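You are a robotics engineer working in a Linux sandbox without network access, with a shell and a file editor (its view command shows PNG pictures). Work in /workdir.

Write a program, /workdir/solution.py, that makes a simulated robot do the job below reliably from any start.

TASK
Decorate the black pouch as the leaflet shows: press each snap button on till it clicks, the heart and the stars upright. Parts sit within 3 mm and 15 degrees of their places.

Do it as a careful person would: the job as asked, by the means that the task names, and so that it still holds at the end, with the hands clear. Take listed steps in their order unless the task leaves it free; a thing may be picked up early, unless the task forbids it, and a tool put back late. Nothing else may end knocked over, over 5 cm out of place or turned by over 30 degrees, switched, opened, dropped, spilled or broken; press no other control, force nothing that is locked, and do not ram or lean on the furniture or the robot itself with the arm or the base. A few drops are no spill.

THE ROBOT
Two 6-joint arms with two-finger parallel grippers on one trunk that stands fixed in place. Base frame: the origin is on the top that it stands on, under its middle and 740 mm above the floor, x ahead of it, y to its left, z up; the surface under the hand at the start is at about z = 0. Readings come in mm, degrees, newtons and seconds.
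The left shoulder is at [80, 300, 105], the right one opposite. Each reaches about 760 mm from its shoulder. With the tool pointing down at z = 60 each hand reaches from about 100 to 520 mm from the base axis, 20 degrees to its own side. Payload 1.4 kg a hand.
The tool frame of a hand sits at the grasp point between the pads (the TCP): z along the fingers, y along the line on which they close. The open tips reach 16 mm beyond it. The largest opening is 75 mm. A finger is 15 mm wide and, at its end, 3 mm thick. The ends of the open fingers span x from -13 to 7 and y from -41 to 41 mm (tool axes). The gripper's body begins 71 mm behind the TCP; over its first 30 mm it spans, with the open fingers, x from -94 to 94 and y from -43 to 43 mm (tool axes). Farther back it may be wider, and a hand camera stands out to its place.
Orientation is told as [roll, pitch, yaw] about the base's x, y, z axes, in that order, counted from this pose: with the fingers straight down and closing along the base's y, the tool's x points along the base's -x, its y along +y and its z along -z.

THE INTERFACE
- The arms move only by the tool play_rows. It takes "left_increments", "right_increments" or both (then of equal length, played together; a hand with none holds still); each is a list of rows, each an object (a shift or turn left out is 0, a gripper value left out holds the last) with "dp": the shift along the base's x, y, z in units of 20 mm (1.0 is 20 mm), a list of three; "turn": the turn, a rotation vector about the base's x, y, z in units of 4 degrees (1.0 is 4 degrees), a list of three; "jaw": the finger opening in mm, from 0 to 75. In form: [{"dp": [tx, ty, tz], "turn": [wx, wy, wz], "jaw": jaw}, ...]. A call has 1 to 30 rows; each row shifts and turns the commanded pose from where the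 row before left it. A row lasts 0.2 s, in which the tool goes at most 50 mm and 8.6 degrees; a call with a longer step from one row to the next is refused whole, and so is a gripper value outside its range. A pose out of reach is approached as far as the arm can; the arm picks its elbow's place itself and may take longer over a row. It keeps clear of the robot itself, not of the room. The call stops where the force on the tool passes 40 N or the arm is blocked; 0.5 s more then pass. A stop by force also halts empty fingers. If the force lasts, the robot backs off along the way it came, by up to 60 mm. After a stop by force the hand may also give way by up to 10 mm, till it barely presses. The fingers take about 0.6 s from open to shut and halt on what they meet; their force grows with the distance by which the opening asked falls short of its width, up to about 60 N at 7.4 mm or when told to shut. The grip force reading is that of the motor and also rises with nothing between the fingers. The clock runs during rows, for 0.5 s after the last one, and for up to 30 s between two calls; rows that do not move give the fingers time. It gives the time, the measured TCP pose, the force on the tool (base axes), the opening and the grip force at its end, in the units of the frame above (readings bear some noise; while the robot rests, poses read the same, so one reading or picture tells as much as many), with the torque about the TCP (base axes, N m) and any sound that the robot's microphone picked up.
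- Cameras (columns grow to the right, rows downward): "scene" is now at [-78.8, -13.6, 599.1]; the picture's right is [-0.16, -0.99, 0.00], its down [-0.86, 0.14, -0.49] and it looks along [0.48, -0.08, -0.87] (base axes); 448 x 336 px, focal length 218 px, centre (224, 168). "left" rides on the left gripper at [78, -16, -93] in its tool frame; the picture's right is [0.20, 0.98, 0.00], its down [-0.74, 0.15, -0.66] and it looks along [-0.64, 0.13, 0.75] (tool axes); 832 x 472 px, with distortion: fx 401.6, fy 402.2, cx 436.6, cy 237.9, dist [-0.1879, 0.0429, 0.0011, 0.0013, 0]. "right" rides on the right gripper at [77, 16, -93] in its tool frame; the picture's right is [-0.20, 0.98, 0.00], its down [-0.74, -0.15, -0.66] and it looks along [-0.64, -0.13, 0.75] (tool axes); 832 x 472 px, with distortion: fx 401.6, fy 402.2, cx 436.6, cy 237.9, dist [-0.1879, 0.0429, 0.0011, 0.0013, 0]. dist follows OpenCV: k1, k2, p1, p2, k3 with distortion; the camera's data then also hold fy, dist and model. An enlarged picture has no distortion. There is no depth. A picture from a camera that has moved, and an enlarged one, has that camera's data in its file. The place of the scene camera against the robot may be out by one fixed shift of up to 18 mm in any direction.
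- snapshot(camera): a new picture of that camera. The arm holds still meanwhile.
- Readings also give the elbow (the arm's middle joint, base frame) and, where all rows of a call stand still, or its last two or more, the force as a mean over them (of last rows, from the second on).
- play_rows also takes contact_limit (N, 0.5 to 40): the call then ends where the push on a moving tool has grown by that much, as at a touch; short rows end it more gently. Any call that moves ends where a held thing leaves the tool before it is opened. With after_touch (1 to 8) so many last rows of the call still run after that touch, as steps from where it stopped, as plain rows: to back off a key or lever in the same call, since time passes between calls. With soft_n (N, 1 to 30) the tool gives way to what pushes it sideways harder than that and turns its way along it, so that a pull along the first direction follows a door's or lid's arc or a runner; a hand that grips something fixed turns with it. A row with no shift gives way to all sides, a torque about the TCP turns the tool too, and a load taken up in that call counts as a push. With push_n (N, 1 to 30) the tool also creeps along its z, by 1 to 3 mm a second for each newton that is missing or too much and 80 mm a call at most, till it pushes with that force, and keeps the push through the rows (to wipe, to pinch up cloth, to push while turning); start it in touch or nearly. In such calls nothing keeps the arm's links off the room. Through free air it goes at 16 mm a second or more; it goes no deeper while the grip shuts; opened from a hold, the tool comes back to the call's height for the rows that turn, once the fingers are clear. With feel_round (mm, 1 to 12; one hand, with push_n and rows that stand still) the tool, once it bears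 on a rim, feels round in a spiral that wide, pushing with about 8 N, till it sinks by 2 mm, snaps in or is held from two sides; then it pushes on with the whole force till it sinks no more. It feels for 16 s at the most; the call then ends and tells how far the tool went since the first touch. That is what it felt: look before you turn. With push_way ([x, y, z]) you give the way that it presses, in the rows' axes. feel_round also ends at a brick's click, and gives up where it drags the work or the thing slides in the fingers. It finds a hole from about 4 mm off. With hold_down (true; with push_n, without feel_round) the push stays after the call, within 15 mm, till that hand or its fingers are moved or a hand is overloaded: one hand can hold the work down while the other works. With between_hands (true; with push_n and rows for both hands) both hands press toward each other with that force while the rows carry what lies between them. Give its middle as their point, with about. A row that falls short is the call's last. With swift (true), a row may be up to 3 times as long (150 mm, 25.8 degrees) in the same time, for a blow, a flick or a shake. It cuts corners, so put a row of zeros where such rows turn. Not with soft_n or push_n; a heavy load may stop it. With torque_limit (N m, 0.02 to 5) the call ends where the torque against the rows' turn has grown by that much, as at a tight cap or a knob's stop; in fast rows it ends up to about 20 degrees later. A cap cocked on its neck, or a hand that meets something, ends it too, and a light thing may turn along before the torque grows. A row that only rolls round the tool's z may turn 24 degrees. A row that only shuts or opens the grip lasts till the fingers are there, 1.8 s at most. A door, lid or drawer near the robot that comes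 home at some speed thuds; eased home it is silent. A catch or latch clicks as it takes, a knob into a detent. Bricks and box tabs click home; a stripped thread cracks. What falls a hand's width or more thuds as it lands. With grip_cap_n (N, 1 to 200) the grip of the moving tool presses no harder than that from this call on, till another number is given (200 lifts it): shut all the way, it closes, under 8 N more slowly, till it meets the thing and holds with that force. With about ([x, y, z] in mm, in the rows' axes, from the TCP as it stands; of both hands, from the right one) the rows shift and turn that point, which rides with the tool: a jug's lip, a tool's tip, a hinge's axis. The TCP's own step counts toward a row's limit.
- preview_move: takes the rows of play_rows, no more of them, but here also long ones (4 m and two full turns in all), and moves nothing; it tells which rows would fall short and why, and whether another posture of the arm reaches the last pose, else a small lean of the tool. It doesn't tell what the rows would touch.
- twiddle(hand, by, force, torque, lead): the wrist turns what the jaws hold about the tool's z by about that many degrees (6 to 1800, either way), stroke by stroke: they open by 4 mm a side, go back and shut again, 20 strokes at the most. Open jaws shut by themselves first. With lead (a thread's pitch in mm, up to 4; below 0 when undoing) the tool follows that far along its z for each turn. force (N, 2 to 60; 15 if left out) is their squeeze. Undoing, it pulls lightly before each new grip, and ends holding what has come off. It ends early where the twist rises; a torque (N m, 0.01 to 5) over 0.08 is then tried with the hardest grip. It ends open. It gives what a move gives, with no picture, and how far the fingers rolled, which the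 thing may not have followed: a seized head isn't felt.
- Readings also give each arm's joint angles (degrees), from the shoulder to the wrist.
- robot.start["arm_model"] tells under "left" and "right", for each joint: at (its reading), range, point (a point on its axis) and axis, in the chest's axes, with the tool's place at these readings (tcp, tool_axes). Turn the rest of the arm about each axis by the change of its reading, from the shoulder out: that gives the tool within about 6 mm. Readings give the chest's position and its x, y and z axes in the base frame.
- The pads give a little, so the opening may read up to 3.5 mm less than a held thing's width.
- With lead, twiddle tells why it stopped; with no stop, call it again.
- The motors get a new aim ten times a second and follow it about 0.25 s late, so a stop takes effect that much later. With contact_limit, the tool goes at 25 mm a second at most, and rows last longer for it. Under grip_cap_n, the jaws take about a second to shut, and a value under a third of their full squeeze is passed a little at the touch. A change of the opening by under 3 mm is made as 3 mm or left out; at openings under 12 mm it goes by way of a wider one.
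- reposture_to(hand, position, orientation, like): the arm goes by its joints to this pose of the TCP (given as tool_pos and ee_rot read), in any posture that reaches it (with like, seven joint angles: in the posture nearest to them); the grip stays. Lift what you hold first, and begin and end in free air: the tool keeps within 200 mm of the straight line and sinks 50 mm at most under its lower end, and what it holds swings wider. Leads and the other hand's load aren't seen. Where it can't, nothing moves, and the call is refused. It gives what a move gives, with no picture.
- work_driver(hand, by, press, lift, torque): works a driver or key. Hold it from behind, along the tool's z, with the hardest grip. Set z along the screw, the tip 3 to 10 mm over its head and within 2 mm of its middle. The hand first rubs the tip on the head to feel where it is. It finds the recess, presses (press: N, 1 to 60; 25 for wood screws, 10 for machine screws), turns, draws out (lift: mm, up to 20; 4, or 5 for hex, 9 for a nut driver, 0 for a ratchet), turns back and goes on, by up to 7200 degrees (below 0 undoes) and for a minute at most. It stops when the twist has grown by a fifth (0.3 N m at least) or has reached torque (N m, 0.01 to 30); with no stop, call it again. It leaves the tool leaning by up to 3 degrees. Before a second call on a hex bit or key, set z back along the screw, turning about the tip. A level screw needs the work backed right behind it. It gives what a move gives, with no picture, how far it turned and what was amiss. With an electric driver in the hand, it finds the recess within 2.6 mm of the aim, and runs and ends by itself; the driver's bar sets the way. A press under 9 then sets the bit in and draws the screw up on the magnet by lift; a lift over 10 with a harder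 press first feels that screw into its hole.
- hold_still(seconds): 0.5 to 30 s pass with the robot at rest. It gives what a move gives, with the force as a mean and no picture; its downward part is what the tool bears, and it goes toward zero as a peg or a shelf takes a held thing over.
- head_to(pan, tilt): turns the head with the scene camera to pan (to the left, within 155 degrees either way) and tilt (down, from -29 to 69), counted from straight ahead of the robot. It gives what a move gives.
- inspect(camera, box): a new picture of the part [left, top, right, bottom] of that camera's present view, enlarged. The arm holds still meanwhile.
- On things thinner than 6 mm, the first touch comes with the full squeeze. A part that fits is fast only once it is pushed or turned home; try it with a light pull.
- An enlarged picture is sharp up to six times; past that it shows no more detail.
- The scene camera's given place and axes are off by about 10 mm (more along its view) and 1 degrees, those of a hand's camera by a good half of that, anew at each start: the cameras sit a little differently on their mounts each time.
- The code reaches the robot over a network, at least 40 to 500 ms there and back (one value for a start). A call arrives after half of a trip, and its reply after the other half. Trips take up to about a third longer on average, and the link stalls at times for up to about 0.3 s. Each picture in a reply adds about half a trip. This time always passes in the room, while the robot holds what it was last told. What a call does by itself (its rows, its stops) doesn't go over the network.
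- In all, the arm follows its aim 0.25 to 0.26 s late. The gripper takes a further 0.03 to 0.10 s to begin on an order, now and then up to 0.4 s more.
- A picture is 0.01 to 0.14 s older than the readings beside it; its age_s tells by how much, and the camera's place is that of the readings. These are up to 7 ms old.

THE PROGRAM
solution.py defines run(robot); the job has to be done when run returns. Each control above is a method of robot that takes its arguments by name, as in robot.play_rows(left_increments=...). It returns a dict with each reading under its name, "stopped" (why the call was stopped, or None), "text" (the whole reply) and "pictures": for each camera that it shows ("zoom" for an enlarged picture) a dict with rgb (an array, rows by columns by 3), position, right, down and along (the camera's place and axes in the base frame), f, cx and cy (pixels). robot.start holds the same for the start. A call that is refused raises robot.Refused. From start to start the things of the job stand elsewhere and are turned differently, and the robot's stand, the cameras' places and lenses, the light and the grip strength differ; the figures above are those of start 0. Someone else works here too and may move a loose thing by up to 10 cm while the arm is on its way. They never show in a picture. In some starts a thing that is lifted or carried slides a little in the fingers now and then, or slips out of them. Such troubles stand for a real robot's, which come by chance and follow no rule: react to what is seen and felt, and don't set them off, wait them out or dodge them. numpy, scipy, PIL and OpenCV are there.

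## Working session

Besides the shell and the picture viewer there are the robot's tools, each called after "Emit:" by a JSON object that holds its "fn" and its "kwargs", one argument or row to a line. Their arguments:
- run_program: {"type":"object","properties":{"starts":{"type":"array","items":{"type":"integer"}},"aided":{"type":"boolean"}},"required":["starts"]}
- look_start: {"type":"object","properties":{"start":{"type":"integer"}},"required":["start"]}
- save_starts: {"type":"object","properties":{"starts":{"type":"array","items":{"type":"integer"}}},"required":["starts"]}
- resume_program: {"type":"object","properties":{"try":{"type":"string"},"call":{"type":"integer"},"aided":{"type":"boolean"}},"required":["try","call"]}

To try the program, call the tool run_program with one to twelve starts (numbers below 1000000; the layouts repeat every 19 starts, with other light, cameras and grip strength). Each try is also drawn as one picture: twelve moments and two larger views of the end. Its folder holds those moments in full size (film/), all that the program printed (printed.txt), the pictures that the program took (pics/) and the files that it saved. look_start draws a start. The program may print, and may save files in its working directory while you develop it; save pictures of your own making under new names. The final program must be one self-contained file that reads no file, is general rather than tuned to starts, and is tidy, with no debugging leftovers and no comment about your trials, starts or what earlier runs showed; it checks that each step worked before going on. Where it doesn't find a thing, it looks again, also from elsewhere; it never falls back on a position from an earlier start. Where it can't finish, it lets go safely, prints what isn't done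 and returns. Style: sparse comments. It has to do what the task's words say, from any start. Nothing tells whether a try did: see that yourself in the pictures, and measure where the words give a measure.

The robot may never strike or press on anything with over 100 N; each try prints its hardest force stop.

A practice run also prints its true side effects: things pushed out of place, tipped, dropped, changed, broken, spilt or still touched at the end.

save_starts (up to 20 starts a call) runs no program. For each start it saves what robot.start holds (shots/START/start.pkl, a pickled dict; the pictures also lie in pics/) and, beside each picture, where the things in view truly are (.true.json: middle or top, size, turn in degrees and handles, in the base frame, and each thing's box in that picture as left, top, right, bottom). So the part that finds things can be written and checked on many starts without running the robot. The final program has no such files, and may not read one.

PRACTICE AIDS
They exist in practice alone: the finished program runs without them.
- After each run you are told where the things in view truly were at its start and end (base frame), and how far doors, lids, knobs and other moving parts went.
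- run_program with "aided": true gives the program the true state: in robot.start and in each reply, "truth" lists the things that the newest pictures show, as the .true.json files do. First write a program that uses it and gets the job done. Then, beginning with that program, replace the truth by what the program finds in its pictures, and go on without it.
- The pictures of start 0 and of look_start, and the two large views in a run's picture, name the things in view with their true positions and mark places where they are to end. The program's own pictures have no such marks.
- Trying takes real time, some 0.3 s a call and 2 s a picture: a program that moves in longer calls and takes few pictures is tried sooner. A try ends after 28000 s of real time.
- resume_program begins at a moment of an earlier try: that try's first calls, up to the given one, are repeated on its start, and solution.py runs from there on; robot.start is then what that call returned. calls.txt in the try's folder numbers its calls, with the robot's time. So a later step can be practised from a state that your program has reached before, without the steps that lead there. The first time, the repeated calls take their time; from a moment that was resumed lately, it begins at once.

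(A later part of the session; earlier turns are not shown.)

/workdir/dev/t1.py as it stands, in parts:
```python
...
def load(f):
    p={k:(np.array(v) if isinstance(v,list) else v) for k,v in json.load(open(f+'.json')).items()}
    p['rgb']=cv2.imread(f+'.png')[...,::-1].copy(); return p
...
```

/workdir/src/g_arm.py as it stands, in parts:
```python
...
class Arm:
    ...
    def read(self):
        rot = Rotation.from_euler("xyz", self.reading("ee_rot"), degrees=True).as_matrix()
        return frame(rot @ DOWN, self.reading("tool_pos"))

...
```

```bash
cd /workdir; sed -n 396,458p src/i_job.py; cat src/g_arm.py
```

```text
    def refit(self, arm, kind, held, spread, search, either_side=False):
        """Measure a button anew, from its pose in the tool's frame. Gives that, or None, and the share that fits."""
        tool = inv(arm.eye)
        view = arm.zoom(apply(tool @ held, SHAPES[kind].middle), 19 + search)
        image, fits = chroma_map(view, kind), []
        for wider in (1, 2):
            pose, share = fit_button(view, image, SHAPES[kind], tool @ held, np.array(spread) * wider, (tool, arm.gap()),
                                     (2.5,) * wider + (2, 1.5, 1, 0.6, 0.5), search * wider)
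            pose, share = fit_button(view, image, SHAPES[kind], pose, spread, (tool, arm.gap()), (1, 0.6, 0.5), 0.4)
            fits.append((share, pose))
            if share > 0.82:
                break
        share, pose = max(fits, key=lambda fit: fit[0])
        note('fit', h=arm.hand, kind=kind, pose=pose, prior=tool @ held, q=share, fingers=(tool, arm.gap()), cam=arm.camera(), spread=spread, search=search)
        if share < 0.62:
            return None, share
        return arm.eye @ (stud_side(view, pose) if kind == "star" and either_side else pose), share

    def check_hold(self, arm, kind):
        """Measure how the held button sits in the fingers now."""
        held, share = self.refit(arm, kind, arm.held, (3, 3, 3, 8, 8, 8), 4)
        if share < 0.8 and angle(arm.held[:3, 2], -UP) > 40 and arm.gap() > arm.width - 4.5:
            return
        if held is None:
            arm.held = None
            raise Setback(f"the {kind} button has slipped")
        old, new = (apply(pose, SHAPES[kind].middle) for pose in (arm.held, held))
        sight = unit(old - arm.eye[:3, 3])
        across = new - old - sight * (sight @ (new - old))
        if share < min(arm.surety, 0.92) and norm(across) < 1.5:
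            # Glare and dark reflections make a button seem smaller or larger, and so farther or nearer.
            arm.held = shifted(arm.held, across)
        else:
            arm.held, arm.surety = held, share

    def take(self, arm, kind, button, grasp, width):
        self.tried.append(button @ grasp)
        arm.travel(button @ grasp @ frame(None, (0, 0, -26)), jaw=width + OPENING)
        least = 0.0
        for k, search in enumerate((7, 3, 3, 3, 3)):
            back = max(least, drawn_back(kind, button, grasp, width))
            aim = grasp @ frame(None, (0, 0, -back))
            free = arm.reach(button @ aim @ frame(None, (0, 0, -18 * (k == 0))), (2, 2, 1) if k else 4)
            held, _ = self.refit(arm, kind, inv(arm.pose()) @ button, (4, 4, 4, 1.5, 1.5, 4), search, True)
            if held is None or norm(turn_of(inv(button) @ arm.pose() @ held)) > 25:
                raise Setback(f"the {kind} button doesn't lie as it did")
            button = arm.pose() @ held
            miss = (held @ aim)[:3, 3]
            if not free and miss[2] > 5:
                raise Setback(f"the {arm.hand} hand has met something")
            if not free:
                least = back + max(miss[2], 0) + 0.5
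            if (np.abs(miss) < np.array([2.2, 2.5, 1.4 if free else 3.0]) * (1 + max(0, k - 1) / 5)).all():
                break
        else:
            raise Setback(f"the fingers don't get round the {kind} button")
        arm.trim(miss[1])
        held, arm.width = inv(arm.pose()) @ button, width
        arm.jaw(0)
        note('shut', miss=miss, gap=arm.gap(), held=held)
        if not width - 4.5 < arm.gap() < width + 2.5:
            arm.let_go()
            raise Setback(f"the fingers didn't shut on the {kind} button")


# ---------------------------------------------------------------- an arm with its camera

TRAVEL = 64.0
BARRED = 100.0


class Setback(Exception):
    """A step didn't go as it should; it may be tried again."""


TROUBLES = (Setback, ValueError, cv2.error)


def stance_of(hand, q):
    """Azimuth and radius of the hand's root, height of the TCP, pitch, sway and roll."""
    *_, root, tool = links(hand, q)
    return np.array([q[0], norm((root - foot(hand))[:2]), tool[2, 3], q[1:4].sum() - 180, q[4], q[5]])


def stance_pose(hand, stance):
    azimuth, radius, height, pitch, sway, roll = stance
    rot = rz(azimuth) @ ry(pitch) @ rx(sway) @ rz(roll) @ DOWN
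    place = foot(hand) + rz(azimuth)[:, 0] * radius + rot @ TCP
    return frame(rot, (*place[:2], height))


def detours(a, b):
    """Ways from one stance to another, the plainest first."""
    yield [a, b]
    height = max(a[2], b[2], TRAVEL)
    for radius in (260, 220, 300, 190):
        for ease in (1, 0):
            drawn = [np.array([s[0], radius, height, 0, 0, s[5] * ease]) for s in (a, b)]
            yield [a, (drawn[0] + drawn[1]) / 2, b]
            yield [a, *drawn, b]
    chance = np.random.default_rng(0)
    for _ in range(200):
        aside = chance.normal(0, [22, 50, 15, 8, 4, 20])
        aside[2] = abs(aside[2])
        yield [a, a + aside, b + aside, b]
        yield [a, (a + b) / 2 + aside, b]


def stances_along(stances):
    for a, b in zip(stances, stances[1:]):
        yield from np.linspace(a, b, 4 + int((np.abs(b - a) / [3, 15, 15, 6, 6, 10]).max()))


def between(a, b, t):
    return frame(turn(t * turn_of(b @ inv(a))) @ a[:3, :3], a[:3, 3] + t * (b[:3, 3] - a[:3, 3]))


def rows_along(poses):
    return [{"dp": ((b[:3, 3] - a[:3, 3]) / 20).tolist(), "turn": (turn_of(b @ inv(a)) / 4).tolist()}
            for a, b in zip(poses, poses[1:])]


def squeeze(room, ample, most=10):
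    """A cost that grows as some room shrinks from ample to none."""
    return BARRED - room if room < 0 else most * max(0.0, 1 - room / ample) ** 2


class Link:
    """The robot and its latest readings."""

    def __init__(self, robot):
        self.robot, self.state = robot, robot.start
        self.snaps = 0

    def call(self, control, **arguments):
        try:
            self.state = getattr(self.robot, control)(**arguments)
        except self.robot.Refused as refusal:
            raise Setback(f"a move was refused: {refusal}") from None
        self.snaps += "snap" in str(self.state.get("heard"))
        return self.state

    def picture(self, camera, box=None):
        if box is None:
            return View(self.robot.snapshot(camera=camera)["pictures"][camera])
        return View(self.robot.inspect(camera=camera, box=[int(v) for v in box])["pictures"]["zoom"])


class Arm:
    """Poses are true ones unless named read; the errors of the readings are learnt from what the camera sees."""

    def __init__(self, link, room, hand):
        self.link, self.room, self.hand = link, room, hand
        self.errors = np.zeros(8)
        self.sights = []
        self.lens = View(link.robot.start["pictures"][hand])
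        self.eye = self.eye_read = inv(self.read()) @ self.lens.pose
        self.balance = np.ones(3)
        self.home = self.neighbour = None
        self.balks, self.setbacks = [], 0
        self.held = self.width = None
        self.surety = 0.0

    def reading(self, name):
        return self.link.state[f"{self.hand}_{name}"]

    def gap(self):
        return self.reading("finger_gap")

    def read(self):
        rot = Rotation.from_euler("xyz", self.reading("ee_rot"), degrees=True).as_matrix()
        return frame(rot @ DOWN, self.reading("tool_pos"))

    def true(self, q, errors=None):
        errors = self.errors if errors is None else errors
        return shifted(tool_at(self.hand, q + errors[:6]), (*errors[6:], 0))

    def joints(self, pose):
        """What the joints read when the tool is truly at a pose."""
        q = joints_for(self.hand, shifted(pose, (*-self.errors[6:], 0)))
        return None if q is None else q - self.errors[:6]

    def joints_now(self):
        azimuth, shoulder, _, elbow, wrist, sway, roll = self.reading("joint angles")
        q, side = joints_for(self.hand, self.read()), SIDE[self.hand]
        return np.array([-side * azimuth, shoulder, elbow, wrist, side * (sway - 90), side * roll]) if q is None else q

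    def pose(self):
        return self.true(self.joints_now())

    def camera(self):
        return self.pose() @ self.eye

    def learn(self, thing, key, flat=False, place=None):
        """Note a thing's pose in the camera's frame: its origin is at the table's height, and it lies
        where it lay at other sights with that key, near the place where the scene camera saw it."""
        self.sights = self.sights[:4] + self.sights[4:][-30:] + [(self.joints_now(), self.eye @ thing, key, flat, place)]

        def misses(errors):
            out, last = [], {}
            for q, held, key, flat, place in self.sights:
                pose = self.true(q, errors) @ held
                before, last[key] = last.get(key, pose), pose
                out += [pose[2, 3] * (1 if flat else 0.6), *(pose - before)[:2, 3]]
                if flat:
                    out += [*(pose[:2, 2] * 130), (pose[:3, 0] @ before[:3, 1]) * 130]
                if place is not None:
                    out += [*(pose[:2, 3] - place[:2]) * 0.25]
            return np.array(out)

        self.errors = settle(misses, self.errors, [1.5, 2, 2, 2, 2, 2, 12, 12], 1.2, 4)

    # ---- where it can go

    def strain(self, pose, gap=40.0):
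        """How ill a pose suits the arm; BARRED or more if it can't or mustn't go there."""
        q = self.joints(pose)
        if q is None:
            return 3 * BARRED
        low, high = JOINT_RANGE[self.hand].T
        cost = squeeze(np.minimum(q - low, high - q).min() - 2, 6) + squeeze(q[2] - 30, 35) + squeeze(q[1] + 42, 8)
        if cost >= BARRED:
            return cost
        centres, radii = bulk(self.hand, q + self.errors[:6], gap)
        centres[:, :2] += self.errors[6:]
        heights, cluttered = (centres[:, 2] - radii)[:-4], (self.room.at(self.room.open, centres) < radii)[:-4]
        beside = norm(centres[:, None] - self.neighbour[0]) - self.neighbour[1]
        astray = (self.room.at(self.room.outside, centres) + radii)[norm((centres - foot(self.hand))[:, :2]) > 370]
        margin = max([-4.0] + [needed for balk, needed in self.balks if np.abs(q - balk).max() < 14])
        return (cost + squeeze(self_clearance(self.hand, q) - margin, 29, 48) + squeeze(self.room.clearance(centres, radii) - 4, 30)
                + squeeze(heights.min() - 3, 20) + squeeze(heights[cluttered].min(initial=99) - 17, 31, 38)
                + squeeze((beside.min(1) - radii).min() - 25, 40) + squeeze(90 - astray.max(initial=0), 40))

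    def reluctance(self):
        """A cost for an arm that keeps failing at the present step."""
        return 12.0 * max(0, self.setbacks - 1)

    def stance(self, pose):
        q = self.joints(pose)
        if q is None:
            raise Setback("a pose is out of reach")
        return stance_of(self.hand, q + self.errors[:6])

    def standing(self, stance):
        return shifted(stance_pose(self.hand, stance), (*self.errors[6:], 0))

    def raised(self, pose, height=TRAVEL):
        """A pose at least that high over the given one, drawn in or leant where the arm needs it."""
        if pose[2, 3] >= height:
            return pose
        out = unit((pose[:3, 3] - foot(self.hand)) * [1, 1, 0])
        choices = [(abs(inward) / 15 + abs(lean) / 4, frame(turn(lean * np.cross(out, UP)) @ pose[:3, :3], (*(pose[:2, 3] - inward * out[:2]), height)))
                   for inward in (0, 15, 30, -15) for lean in (0, 6, 12, -6)]
        if self.strain(choices[0][1]) < 3:
            return choices[0][1]
        return min(choices, key=lambda choice: choice[0] + self.strain(choice[1]))[1]

    def route(self, goal):
        """The stances by which the hand gets to a goal, and the worst strain on the way beyond that of its ends."""
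        ends = max(self.strain(self.pose(), self.gap()), self.strain(goal, self.gap()))
        best = np.inf, None
        for count, stances in enumerate(detours(self.stance(self.pose()), self.stance(goal))):
            worst = 0.0
            for stance in stances_along(stances):
                worst = max(worst, self.strain(self.standing(stance), self.gap()))
                if worst >= best[0] - 1:
                    break
            else:
                best = worst, stances
            if best[0] < ends + 3 or (count > 15 and best[0] < BARRED / 4):
                break
        return best[1], best[0] if best[0] > ends + 3 else 0.0

    # ---- moving

    def play(self, rows, **options):
        for k in range(0, len(rows), 30):
            snaps = self.link.snaps
            reply = self.link.call("play_rows", **{f"{self.hand}_increments": rows[k:k + 30]}, **options)
            if self.link.snaps > snaps and self.width and not options:
                raise Setback("the held button snapped in before or after the push")
            if reply["stopped"]:
                raise Setback(f"the {self.hand} arm stopped: {reply['stopped']}")
            if "out of reach" in reply["text"]:
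                q = self.joints_now()
                self.balks.append((q, min(self_clearance(self.hand, q) + 3, 20)))
                raise Setback(f"the {self.hand} arm fell short of a pose")

    def aims(self, path, step):
        """Read poses along path(t), t from 0 to 1, about step mm apart, easing in and out."""
        marks = [path(t) for t in np.linspace(0, 1, 13)]
        size = max(max(norm(b[:3, 3] - a[:3, 3]) / step, norm(turn_of(b @ inv(a))) / 7) for a, b in zip(marks, marks[1:]))
        count = max(1, int(np.ceil(12 * size)))
        weights = np.r_[0.4, np.ones(count), 0.4] if count > 2 else np.ones(count)
        joints = [self.joints(path(t)) for t in np.cumsum(weights) / weights.sum()]
        if any(q is None for q in joints):
            raise Setback("a pose is out of reach")
        return [tool_at(self.hand, q) for q in joints]

    def glide(self, goal, step=12.0):
        start = self.pose()
        self.play(rows_along([self.read()] + self.aims(lambda t: between(start, goal, t), step)) + [{}])

    def climb(self, goal):
        """Go up to a pose, anew while the hand stays well below it, as it does after a push."""
        for _ in range(4):
            self.glide(goal)
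            if self.pose()[2, 3] > goal[2, 3] - 7:
                return

    def rise(self):
        if self.pose()[2, 3] < TRAVEL - 6:
            self.climb(self.raised(self.pose()))

    def travel(self, goal, jaw=None):
        """Go over everything on the table to a goal, or to the travelling height above it."""
        self.rise()
        stances, worst = self.route(self.raised(goal))
        if worst >= BARRED:
            raise Setback(f"there is no clear way for the {self.hand} arm")
        poses = [self.read()]
        for a, b in zip(stances, stances[1:]):
            poses += self.aims(lambda t: self.standing(a + t * (b - a)), 32.0)
        rows = rows_along(poses) + [{}]
        if jaw is not None:
            rows[0]["jaw"] = float(jaw)
        self.play(rows)

    def reach(self, goal, near, tries=3):
        """Come at a pose along the fingers, with the same run-up each time, so that the joints' slack is the same.
        near is for each of the tool's axes. False if the hand has met something instead."""
        short = 0.0
        for k in range(tries):
            start = self.pose()
            aim = goal if k == 0 else between(start, goal, 0.8)
            behind = aim @ frame(None, (0, 0, -9))
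            poses = self.aims(lambda t: between(start, behind, t), 12.0) + self.aims(lambda t: between(behind, aim, t), 4.0)
            self.play(rows_along([self.read()] + poses) + [{}])
            miss = (inv(self.pose()) @ goal)[:3, 3]
            short += miss[2]
            if miss[2] > 1 and (self.reading("wrist_force")[2] > 6 or short > 9):
                self.glide(self.pose() @ frame(None, (0, 0, -short)))
                return False
            if (np.abs(miss) < near).all():
                break
        return True

    def creep(self, base, height, near, tries=12):
        """Come down to a height over a pose, each joint from the same side every time, so that its slack is
        the same; near is for the tool's x, since trim can see to its y."""
        goal = shifted(base, height * UP)
        low, high, q = self.joints(base), self.joints(shifted(base, 8 * UP)), self.joints(goal)
        if low is None or high is None or q is None:
            raise Setback("a pose is out of reach")
        back = np.sign(high - low) * np.clip(np.abs(high - low), 0.9, 3.0)
        back[[0, 4, 5]] = 0.7, -1.2, 1.5
        for k in range(tries):
            start, now = self.pose(), self.joints_now()
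            aim = now + (q - now) * (0.7 if k > 1 else 1)
            lead = self.aims(lambda t: between(start, self.true(aim + back), t), 12.0)
            self.play(rows_along([self.read()] + lead + [tool_at(self.hand, aim + t * back) for t in (1, 0.5, 0.15, 0)]) + [{}])
            miss = np.abs((inv(self.pose()) @ goal)[:3, 3])
            if (miss < np.array([near * (1 + k / 8), 1.5, 1.2 + near])).all():
                return

    def trim(self, sideways, near=0.12):
        """Shift the fingers along their closing line by the roll alone, which has little slack."""
        goal = self.joints_now()[5] + np.degrees(-sideways / TCP[0])
        for _ in range(5):
            q = self.joints_now()
            if abs(goal - q[5]) < np.degrees(near / TCP[0]):
                return
            self.play(rows_along([tool_at(self.hand, q), tool_at(self.hand, np.r_[q[:5], goal])]))

    def jaw(self, opening):
        self.play([{"jaw": float(opening)}, {}])

    def push(self, force, rows):
        self.play([{}] * rows, push_n=force, push_way=[0, 0, -1])

    def ease(self):
        """Take the load off after a push, which leaves a soft arm's command far below the hand."""
        for _ in range(5):
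            force, height = self.reading("wrist_force")[2], self.pose()[2, 3]
            if force < 3:
                return
            self.play([{"dp": [0, 0, min(force, 6) / 15]}, {}])
            if self.pose()[2, 3] > height + 1.5:
                return

    def back_off(self):
        """Go straight back from what lies between the fingers."""
        goal = self.pose() @ frame(None, (0, 0, -20))
        self.climb(min(goal, shifted(self.pose(), 20 * UP), key=lambda pose: self.strain(pose, self.gap()) >= BARRED))

    def let_go(self):
        self.ease()
        self.jaw(max(self.width, self.gap()) + 7)
        self.held = self.width = None
        self.back_off()

    # ---- seeing

    def look(self):
        return self.link.picture(self.hand)

    def zoom(self, point, half):
        """An enlarged picture round a point in the camera's frame, half mm high to each side."""
        lens = self.lens
        size = np.array([lens.size[0] / lens.size[1], 1]) * max(half * lens.f[0] / point[2], lens.size[1] / 12)
        size *= min(1, (lens.size[1] - 2) / 2 / size[1])
        middle = np.clip(lens.project(point), size, lens.size - size)
        return self.link.picture(self.hand, np.r_[middle - size, middle + size])
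```

```bash
cd /workdir; cat dev/dbg.py dev/lib.py dev/rep.py dev/sum.py dev/cl.py dev/show.py dev/pic.py dev/replay.py
```

```text
import pickle,time,traceback
np.set_printoptions(precision=2, suppress=True, linewidth=200)
LOG=[]
class Spy:
    def __init__(s,robot,replay=None,upto=0):
        s._r=robot; s.Refused=robot.Refused; s.n=0; s.old=[]; s.start=robot.start
        if replay:
            L=pickle.load(open(replay+'/log.pkl','rb')); s.start=L[0][2]; s.old=[e for e in L[1:] if not e[0].startswith('note')][:upto]
        s.truth=s.start.get('truth',[]); LOG.append(('start',{},s.start)); globals()['SPY']=s
    def __getattr__(s,name):
        def f(**k):
            if s.n<len(s.old):
                assert s.old[s.n][0]==name,(s.n,name,s.old[s.n][0]); r=s.old[s.n][2]
            else:
                t=time.time()
                try: r=getattr(s._r,name)(**k)
                except s.Refused as e: s.n+=1; LOG.append((name,k,{'refused':str(e)})); raise
                r['wall']=(t,time.time()-t,time.process_time())
            s.n+=1; LOG.append((name,k,r))
            if r.get('truth'): s.truth=r['truth']
            return r
        return f
def note(tag,**k): LOG.append(('note:'+tag,k,{}))
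def dump(): pickle.dump(LOG,open('log.pkl','wb'))
def extra(r): return [l for l in r['text'].split('\n') if not l.startswith(('left_','right_','left joints','right joints','time','chest','head'))]
import pickle,glob,sys,time,json
for f in sorted(glob.glob('src/[a-w]_*.py')): exec(open(f).read())
np.set_printoptions(precision=2, suppress=True, linewidth=200)
def read_pose(r,h): return frame(Rotation.from_euler('xyz',r[h+'_ee_rot'],degrees=True).as_matrix()@DOWN,r[h+'_tool_pos'])
def notes(run,tag):
    L=pickle.load(open(run+'/log.pkl','rb')); pics=[]
    for n,k,r in L:
        if r.get('pictures') and n!='start': pics.append(list(r['pictures'].values())[0])
        if n=='note:'+tag: yield k,pics[-3:]
def overlay(v,pts,size=320,centre=None,half=None,text=''):
    px=v.project(pts); c=(px.max(0)+px.min(0))/2 if centre is None else centre; half=half or np.ptp(px,axis=0).max()*.65
    s=size/2/half; M=np.array([[s,0,size/2-s*c[0]],[0,s,size/2-s*c[1]]])
    im=cv2.warpAffine(v.rgb[...,::-1].astype(np.uint8),M,(size,size),flags=cv2.INTER_LINEAR)
    for a in px*s+M[:,2]: cv2.circle(im,tuple((a*16).round().astype(int).tolist()),14,(0,255,0) if 'star' in text or 'red' in text or 'heart' in text else (0,0,255),-1,cv2.LINE_AA,4)
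    cv2.putText(im,text,(2,12),0,.42,(255,255,255),3); cv2.putText(im,text,(2,12),0,.42,(0,0,0),1); return im
def sheet(ims,cols,out='pics/a.png'):
    ims=list(ims)+[np.zeros_like(ims[0])]*(-len(ims)%cols)
    cv2.imwrite(out,np.vstack([np.hstack(ims[i:i+cols]) for i in range(0,len(ims),cols)]))
def truth_of(s):
    "all things known for a layout, from the saved starts and survey runs"
    out=[]
    def add(ts):
        for t in ts:
            if not any(o['name']==t['name'] and norm(np.array(o['centre'])-t['centre'])<8 for o in out): out.append(t)
    for f in glob.glob(f'shots/{s%19}/pics/*.true.json'): add(json.load(open(f))['things'])
    for f in glob.glob(f'runs/01[789]_start{s%19}/log.pkl'):
        for n,k,r in pickle.load(open(f,'rb')): add(r.get('truth') or [])
    return out
def calls(run):
    "yield (n, name, args, reply, last picture)"
    L=pickle.load(open(run+'/log.pkl','rb')); n=0; pic=None
    for name,k,r in L[1:]:
        if not name.startswith('note'):
            n+=1
            if r.get('pictures'): pic=list(r['pictures'].values())[0]
        yield n,name,k,r,pic
exec(open('dev/lib.py').read())
L=pickle.load(open(sys.argv[1]+'/log.pkl','rb')); a,b=(int(sys.argv[2]),int(sys.argv[3])) if len(sys.argv)>2 else (0,9999); n=0; only=sys.argv[4].split(',') if len(sys.argv)>4 else None
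f=lambda x,d=1:np.array2string(np.round(np.asarray(x,float),d),separator=' ',max_line_width=300,formatter={'float_kind':lambda v:'%g'%(v+0)})
truth=[]
for name,k,r in L[1:]:
    if not name.startswith('note'):
        n+=1; truth=r.get('truth') or truth
        if a<=n<=b and (r.get('stopped') or 'out of reach' in r.get('text','')): print(n,'STOP',r['stopped'])
        continue
    t=name[5:]
    if not a<=n<=b or (only and t not in only): continue
    if t=='fingers': print(n,t,k['h'],round(k['share'],2))
    elif t=='pouch': print(n,t,k['h'][0],round(k['q'],1),f(twist(k['cam']@inv(k['pose']))))
    elif t=='measure': print(n,t,k['h'][0],k['kind'],round(k['q'],2),k['pose'] is not None and (f((k['cam']@k['pose'])[:3,3]),round(lean_of(k['cam']@k['pose']))))
    elif t=='grasp': print(n,t,k['h'][0],round(k['cost'],1),'tilt',round(angle(k['grasp'][:3,2],-UP)),'q',f(joints_for(k['h'],k['button']@k['grasp']),0))
    elif t=='fit': print(n,t,round(k['q'],2),'d',f((inv(k['fingers'][0])@k['pose']-inv(k['fingers'][0])@k['prior'])[:3,3]),f(turn_of(inv(k['fingers'][0])@k['pose']@inv(k['prior'])@k['fingers'][0])),'at',f(apply(inv(k['fingers'][0])@k['pose'],(0,0,7.5))),'gap',k['fingers'][1])
    elif t=='shut': print(n,t,f(k['miss']),k['gap'])
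    elif t=='aimed': print(n,t,f(k['miss'][:3,3],2))
    elif t=='attempt': print(n,t,round(k['deeper'],1))
    elif t=='push': print(n,t,k['force'],round(k['z'],1),f(k['F'],0),'SNAP' if 'snap' in k['text'] else '')
    elif t=='touch': print(n,t,f(twist(k['stud'])),round(k['deeper'],1))
    elif t=='relay': print(n,t,k['kind'],k['h'][0],'cost',round(k['cost'],1),'lean',round(k['lean']),'->',round(lean_of(k['button'])),f(k['button'][:3,3],0))
    elif t=='setback': print(n,t,k['step'],k['text'][-200:])
    elif t=='topple': print(n,t,k['h'][0],round(k['cost'],1),f(k['button'][:3,3]),f(k['button'][:3,2],2))
    elif t=='snapped': print(n,t,k['step'])
    elif t=='confirm': print(n,t,k['kind'],k['button'] is not None and f(twist(inv(k['seat'])@k['button'])))
    elif t=='seat': print(n,t,{a:(round(b,1) if isinstance(b,float) else b) for a,b in k.items()})
exec(open('dev/lib.py').read())
f=lambda x,d=1:np.array2string(np.round(np.asarray(x,float),d),separator=' ',max_line_width=300,formatter={'float_kind':lambda v:'%g'%(v+0)})
for run in sys.argv[1:]:
    print(run,end=''); line=''
    for n,name,k,r,pic in calls(run):
        if name=='note:grasp': line+=' [%d %s %s c%.0f]'%(n,k['kind'][:3],k['h'][0],k['cost']) if k['cost']>12 else ' [%s%s]'%(k['kind'][:3],k['h'][0].upper())
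        if name=='note:attempt' and k['deeper']: line+=' d%.1f'%k['deeper']
        if name=='note:push': line+=' %.1f%s'%(k['z'],'S' if 'snap' in k['text'] else '')
        if name=='note:relay': line+=' RELAY'
        if name=='note:measure' and k['q']<.8: line+=' m%.2f'%k['q']
        if name=='note:fit' and k['q']<.75: line+=' f%d:%.2f'%(n,k['q'])
        if name=='note:pouch' and k['q']<5: line+=' p%d:%.1f'%(n,k['q'])
        if name=='note:setback': line+=' !!%d %s!!'%(n,k['text'][-45:])
        if name=='note:confirm':
            o=None if k['button'] is None else twist(inv(k['seat'])@k['button'])
            if o is None or norm(o[:2])>1.5: line+=' CONF'+('None' if o is None else f(o))
    print(line)
exec(open('dev/lib.py').read())
a,b=int(sys.argv[2]),int(sys.argv[3])
f=lambda x,d=1:np.array2string(np.round(np.asarray(x,float),d),separator=' ',max_line_width=300,formatter={'float_kind':lambda v:'%g'%(v+0)})
for n,name,k,r,pic in calls(sys.argv[1]):
    if a<=n<=b and name=='play_rows' and 'refused' not in r:
        h='left' if 'left_increments' in k else 'right'; rows=k[h+'_increments']
        print(n,h[0],len(rows),'d',f(sum(np.array(x.get('dp',[0,0,0])) for x in rows)*20),'pos',f(r[h+'_tool_pos']),f(r[h+'_ee_rot'],0),'F',f(r[h+'_wrist_force'],0),'g',r[h+'_finger_gap'],{a:b for a,b in k.items() if 'incr' not in a} or '',(r['stopped'] or '')[:60],r.get('heard') or '', 'SHORT' if 'out of reach' in r['text'] else '')
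    elif a<=n<=b and not name.startswith('note'): print(n,name,r.get('refused',''))
exec(open('dev/lib.py').read())
ns=[int(a) for a in sys.argv[2].split(',')]; size=int(sys.argv[3]) if len(sys.argv)>3 else 260; ims=[]
for n,name,k,r,pic in calls(sys.argv[1]):
    if n in ns and name in('note:fit','note:measure'):
        v=View(pic); pose=k['pose']
        if pose is None: ims.append(cv2.resize(v.rgb[:,179:653,::-1].astype(np.uint8),(size,size))); continue
        pts,_=SHAPES[k['kind']].outline(v,pose); c=v.project(apply(pose,(0,0,8)))
        ims.append(overlay(v,apply(pose,pts),size,c,24*v.f[0]/pose[2,3],text='%d %s %.2f'%(n,k['kind'],k['q'])))
sheet(ims,min(len(ims),1400//size))
exec(open('dev/lib.py').read())
want=[int(x) for x in sys.argv[2].split(',')]; W=int(sys.argv[3]) if len(sys.argv)>3 else 640; ims=[]
for n,name,k,r,pic in calls(sys.argv[1]):
    if n in want and r.get('pictures'):
        im=cv2.resize(np.asarray(pic['rgb'])[...,::-1].astype(np.uint8),(W,W*472//832),interpolation=cv2.INTER_AREA); cv2.putText(im,str(n),(4,18),0,.6,(0,0,255),2); ims.append(im)
sheet(ims,min(len(ims),int(sys.argv[4]) if len(sys.argv)>4 else 2))
"replay a run offline with its own solution.py; on the n-th call or a Setback matching text, drop into a snippet"
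import sys,pickle
run,snippet=sys.argv[1],sys.argv[2]
src=open(run+'/solution.py').read()
G={'__name__':'x'}; exec(compile(src,run+'/solution.py','exec'),G)
L=[e for e in pickle.load(open(run+'/log.pkl','rb')) if not e[0].startswith('note')]
class Done(BaseException): pass
class Fake:
    Refused=type('Refused',(Exception,),{}); start=L[0][2]; n=0
    def __getattr__(s,name):
        def f(**k):
            Fake.n+=1
            if Fake.n>=len(L) or Fake.n==G.get('STOP_AT'): hook(); raise Done()
            assert L[Fake.n][0]==name,(Fake.n,name,L[Fake.n][0])
            if 'refused' in L[Fake.n][2]: raise Fake.Refused(L[Fake.n][2]['refused'])
            return dict(L[Fake.n][2])
        return f
def hook():
    f=sys._getframe(1); st={}
    while f:
        st.setdefault(f.f_code.co_name,f.f_locals); f=f.f_back
    print(Fake.n,list(st)); G['st']=st; G['L']=L; G['TROUBLES']=(G['Setback'],); exec(open(snippet).read() if snippet.endswith('.py') else snippet,G)
G['dump']=lambda:None
when=sys.argv[3]
if when.isdigit(): G['STOP_AT']=int(when)
else:
    def init(s,*a):
        Exception.__init__(s,*a)
        if when in str(a[0]) and Fake.n>=int(sys.argv[4] if len(sys.argv)>4 else 0): hook(); raise Done()
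    G['Setback'].__init__=init
try: G['run'](Fake())
except Done: pass
```

```bash
cd /workdir; ls runs/029_start26; cat > dev/t50.py <<'E'
exec(open('dev/lib.py').read())
import collections
for run in sorted(glob.glob('runs/02[2-9]_start*')):
    try: L=pickle.load(open(run+'/log.pkl','rb'))
    except: continue
    last={}
    for name,k,r in L:
        for t in r.get('truth') or []:
            if 'button' in t['name'] and t['centre'][2]>17: last[(t['name'])]=t
    z=collections.Counter((('h' if 'heart' in n else 's' if 'star' in n else 'r'),t['centre'][2],t['tilt'] if 'tilt' in t else 0) for n,t in last.items())
    print(run,dict(z))
E
python dev/t50.py | cut -c1-220 | tail -50
```

```text
calls.txt
film
film.png
log.pkl
pics
printed.txt
solution.py
runs/022_start12 {('h', 22.0, 0): 1, ('s', 21.0, 0): 1, ('r', 23.0, 0): 1}
runs/022_start13 {('h', 22.0, 0): 1, ('s', 21.0, 0): 1, ('r', 23.0, 0): 1}
runs/022_start14 {('h', 22.0, 0): 1, ('s', 21.0, 0): 1, ('r', 23.0, 0): 1}
runs/022_start15 {('h', 22.0, 0): 1, ('s', 21.0, 0): 1}
runs/022_start16 {('h', 22.0, 0): 1, ('s', 21.0, 0): 1, ('r', 23.0, 0): 1}
runs/022_start18 {('h', 22.0, 0): 1, ('s', 21.0, 0): 1, ('r', 23.0, 0): 1}
runs/022_start19 {('h', 22.0, 0): 1, ('s', 21.0, 0): 1, ('r', 23.0, 0): 1}
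runs/022_start24 {('h', 22.0, 0): 1, ('s', 21.0, 0): 1, ('r', 23.0, 0): 1}
runs/022_start30 {('h', 22.0, 0): 1, ('s', 21.0, 0): 1, ('r', 23.0, 0): 1}
runs/022_start6 {('h', 22.0, 0): 1, ('s', 21.0, 0): 1}
runs/022_start7 {('h', 22.0, 0): 1, ('s', 21.0, 0): 1, ('r', 23.0, 0): 1}
runs/022_start8 {('h', 22.0, 0): 1, ('s', 21.0, 0): 1, ('r', 23.0, 0): 1}
runs/028_start15 {('h', 22.0, 0): 1, ('s', 21.0, 0): 1, ('r', 23.0, 0): 1}
runs/028_start16 {('h', 22.0, 0): 1, ('s', 21.0, 0): 1, ('r', 23.0, 0): 1}
runs/028_start21 {('h', 22.0, 0): 1, ('s', 21.0, 0): 1, ('r', 23.0, 0): 1}
runs/028_start25 {('h', 55.0, 17): 1}
runs/028_start26 {('h', 22.0, 0): 1, ('s', 21.0, 0): 1, ('r', 23.0, 0): 1}
runs/028_start31 {('h', 22.0, 0): 1, ('s', 21.0, 0): 1, ('r', 23.0, 0): 1}
runs/028_start34 {('h', 22.0, 0): 1, ('s', 21.0, 0): 1, ('r', 23.0, 0): 1}
runs/028_start35 {('h', 22.0, 0): 1, ('s', 21.0, 0): 1, ('r', 23.0, 0): 1}
runs/028_start36 {('h', 22.0, 0): 1, ('s', 21.0, 0): 1, ('r', 23.0, 0): 1}
runs/028_start6 {('h', 23.0, 0): 1, ('s', 21.0, 0): 1, ('r', 23.0, 0): 1}
runs/028_start8 {('h', 22.0, 0): 1, ('s', 21.0, 0): 1, ('r', 23.0, 0): 1}
runs/028_start9 {('h', 22.0, 0): 1, ('s', 21.0, 0): 1, ('r', 23.0, 0): 1}
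runs/029_start13 {('h', 22.0, 0): 1, ('s', 21.0, 0): 1, ('r', 23.0, 0): 1}
runs/029_start17 {('h', 22.0, 0): 1, ('s', 21.0, 0): 1, ('r', 23.0, 0): 1}
runs/029_start20 {('h', 22.0, 0): 1, ('s', 21.0, 0): 1, ('r', 23.0, 0): 1}
runs/029_start22 {('h', 22.0, 0): 1, ('s', 21.0, 0): 1, ('r', 23.0, 0): 1}
runs/029_start23 {('h', 22.0, 0): 1, ('s', 21.0, 0): 1, ('r', 23.0, 0): 1}
runs/029_start25 {('h', 51.0, 18): 1}
runs/029_start26 {('h', 22.0, 0): 1, ('s', 21.0, 0): 1, ('r', 23.0, 0): 1}
runs/029_start27 {('h', 22.0, 0): 1, ('s', 21.0, 0): 1, ('r', 23.0, 0): 1}
runs/029_start28 {('h', 22.0, 0): 1, ('s', 21.0, 0): 1, ('r', 23.0, 0): 1}
runs/029_start29 {('h', 22.0, 0): 1, ('s', 21.0, 0): 1, ('r', 23.0, 0): 1}
runs/029_start6 {('h', 22.0, 0): 1, ('s', 21.0, 0): 1, ('r', 23.0, 0): 1}
runs/029_start7 {('h', 22.0, 0): 1, ('s', 21.0, 0): 1}
```

```bash
cd /workdir; cat > dev/t50.py <<'E'
exec(open('dev/lib.py').read())
import collections
for run in sorted(glob.glob('runs/02[2-9]_start*')):
    try: L=pickle.load(open(run+'/log.pkl','rb'))
    except: continue
    n=0; seen=[]; free=False
    for name,k,r in L[1:]:
        if not name.startswith('note'): n+=1
        if name=='note:confirm':
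            odd=[(t['name'][:5],t['centre'],t.get('yaw')) for t in truth if 'button' in t['name'] and t['centre'][2]>17 and t['centre'][2]!=(22 if 'heart' in t['name'] else 21 if 'star' in t['name'] else 23)]
            if odd: seen.append((n,k['kind'],odd))
        if r.get('truth'): truth=r['truth']
    if seen: print(run,seen)
print(truth[:12])
E
python dev/t50.py | cut -c1-700 | tail -50
```

```text
runs/028_start6 [(105, 'heart', [('heart', [356.0, 86.0, 23.0], -67.0)]), (136, 'star', [('heart', [355.0, 86.0, 23.0], -42.0)]), (169, 'star', [('heart', [355.0, 86.0, 23.0], -42.0)]), (207, 'red', [('heart', [355.0, 86.0, 23.0], -42.0)]), (235, 'orange', [('heart', [355.0, 86.0, 23.0], -42.0)]), (270, 'yellow', [('heart', [356.0, 86.0, 23.0], -42.0)]), (307, 'green', [('heart', [358.0, 86.0, 23.0], -41.0)]), (367, 'teal', [('heart', [358.0, 86.0, 23.0], -41.0)]), (401, 'blue', [('heart', [357.0, 85.0, 23.0], -41.0)]), (434, 'purple', [('heart', [357.0, 85.0, 23.0], -41.0)])]
runs/029_start26 [(429, 'blue', [('round', [318.0, 99.0, 24.0], 162.0)]), (461, 'purple', [('round', [316.0, 98.0, 24.0], 162.0)])]
[{'name': 'leather pouch', 'centre': [305.0, 140.0, 7.0], 'size': [210.0, 130.0, 14.0], 'yaw': -88.0, 'tilt': 0, 'foot_top_z': [0.0, 14.0]}, {'name': 'round snap button', 'centre': [376.0, 304.0, 8.0], 'size': [20.0, 20.0, 16.0], 'yaw': 40.0, 'tilt': 0, 'foot_top_z': [0.0, 16.0]}, {'name': 'star snap button', 'centre': [281.0, 300.0, 7.0], 'size': [27.0, 26.0, 13.0], 'yaw': 88.0, 'tilt': 5, 'foot_top_z': [-1.0, 15.0]}, {'name': 'round snap button', 'centre': [184.0, 479.0, 8.0], 'size': [20.0, 20.0, 16.0], 'yaw': -67.0, 'tilt': 0, 'foot_top_z': [0.0, 16.0]}, {'name': 'round snap button', 'centre': [196.0, 403.0, 8.0], 'size': [20.0, 20.0, 16.0], 'yaw': -10.0, 'tilt':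 0, 'foot_top_z': [0.0, 1
```

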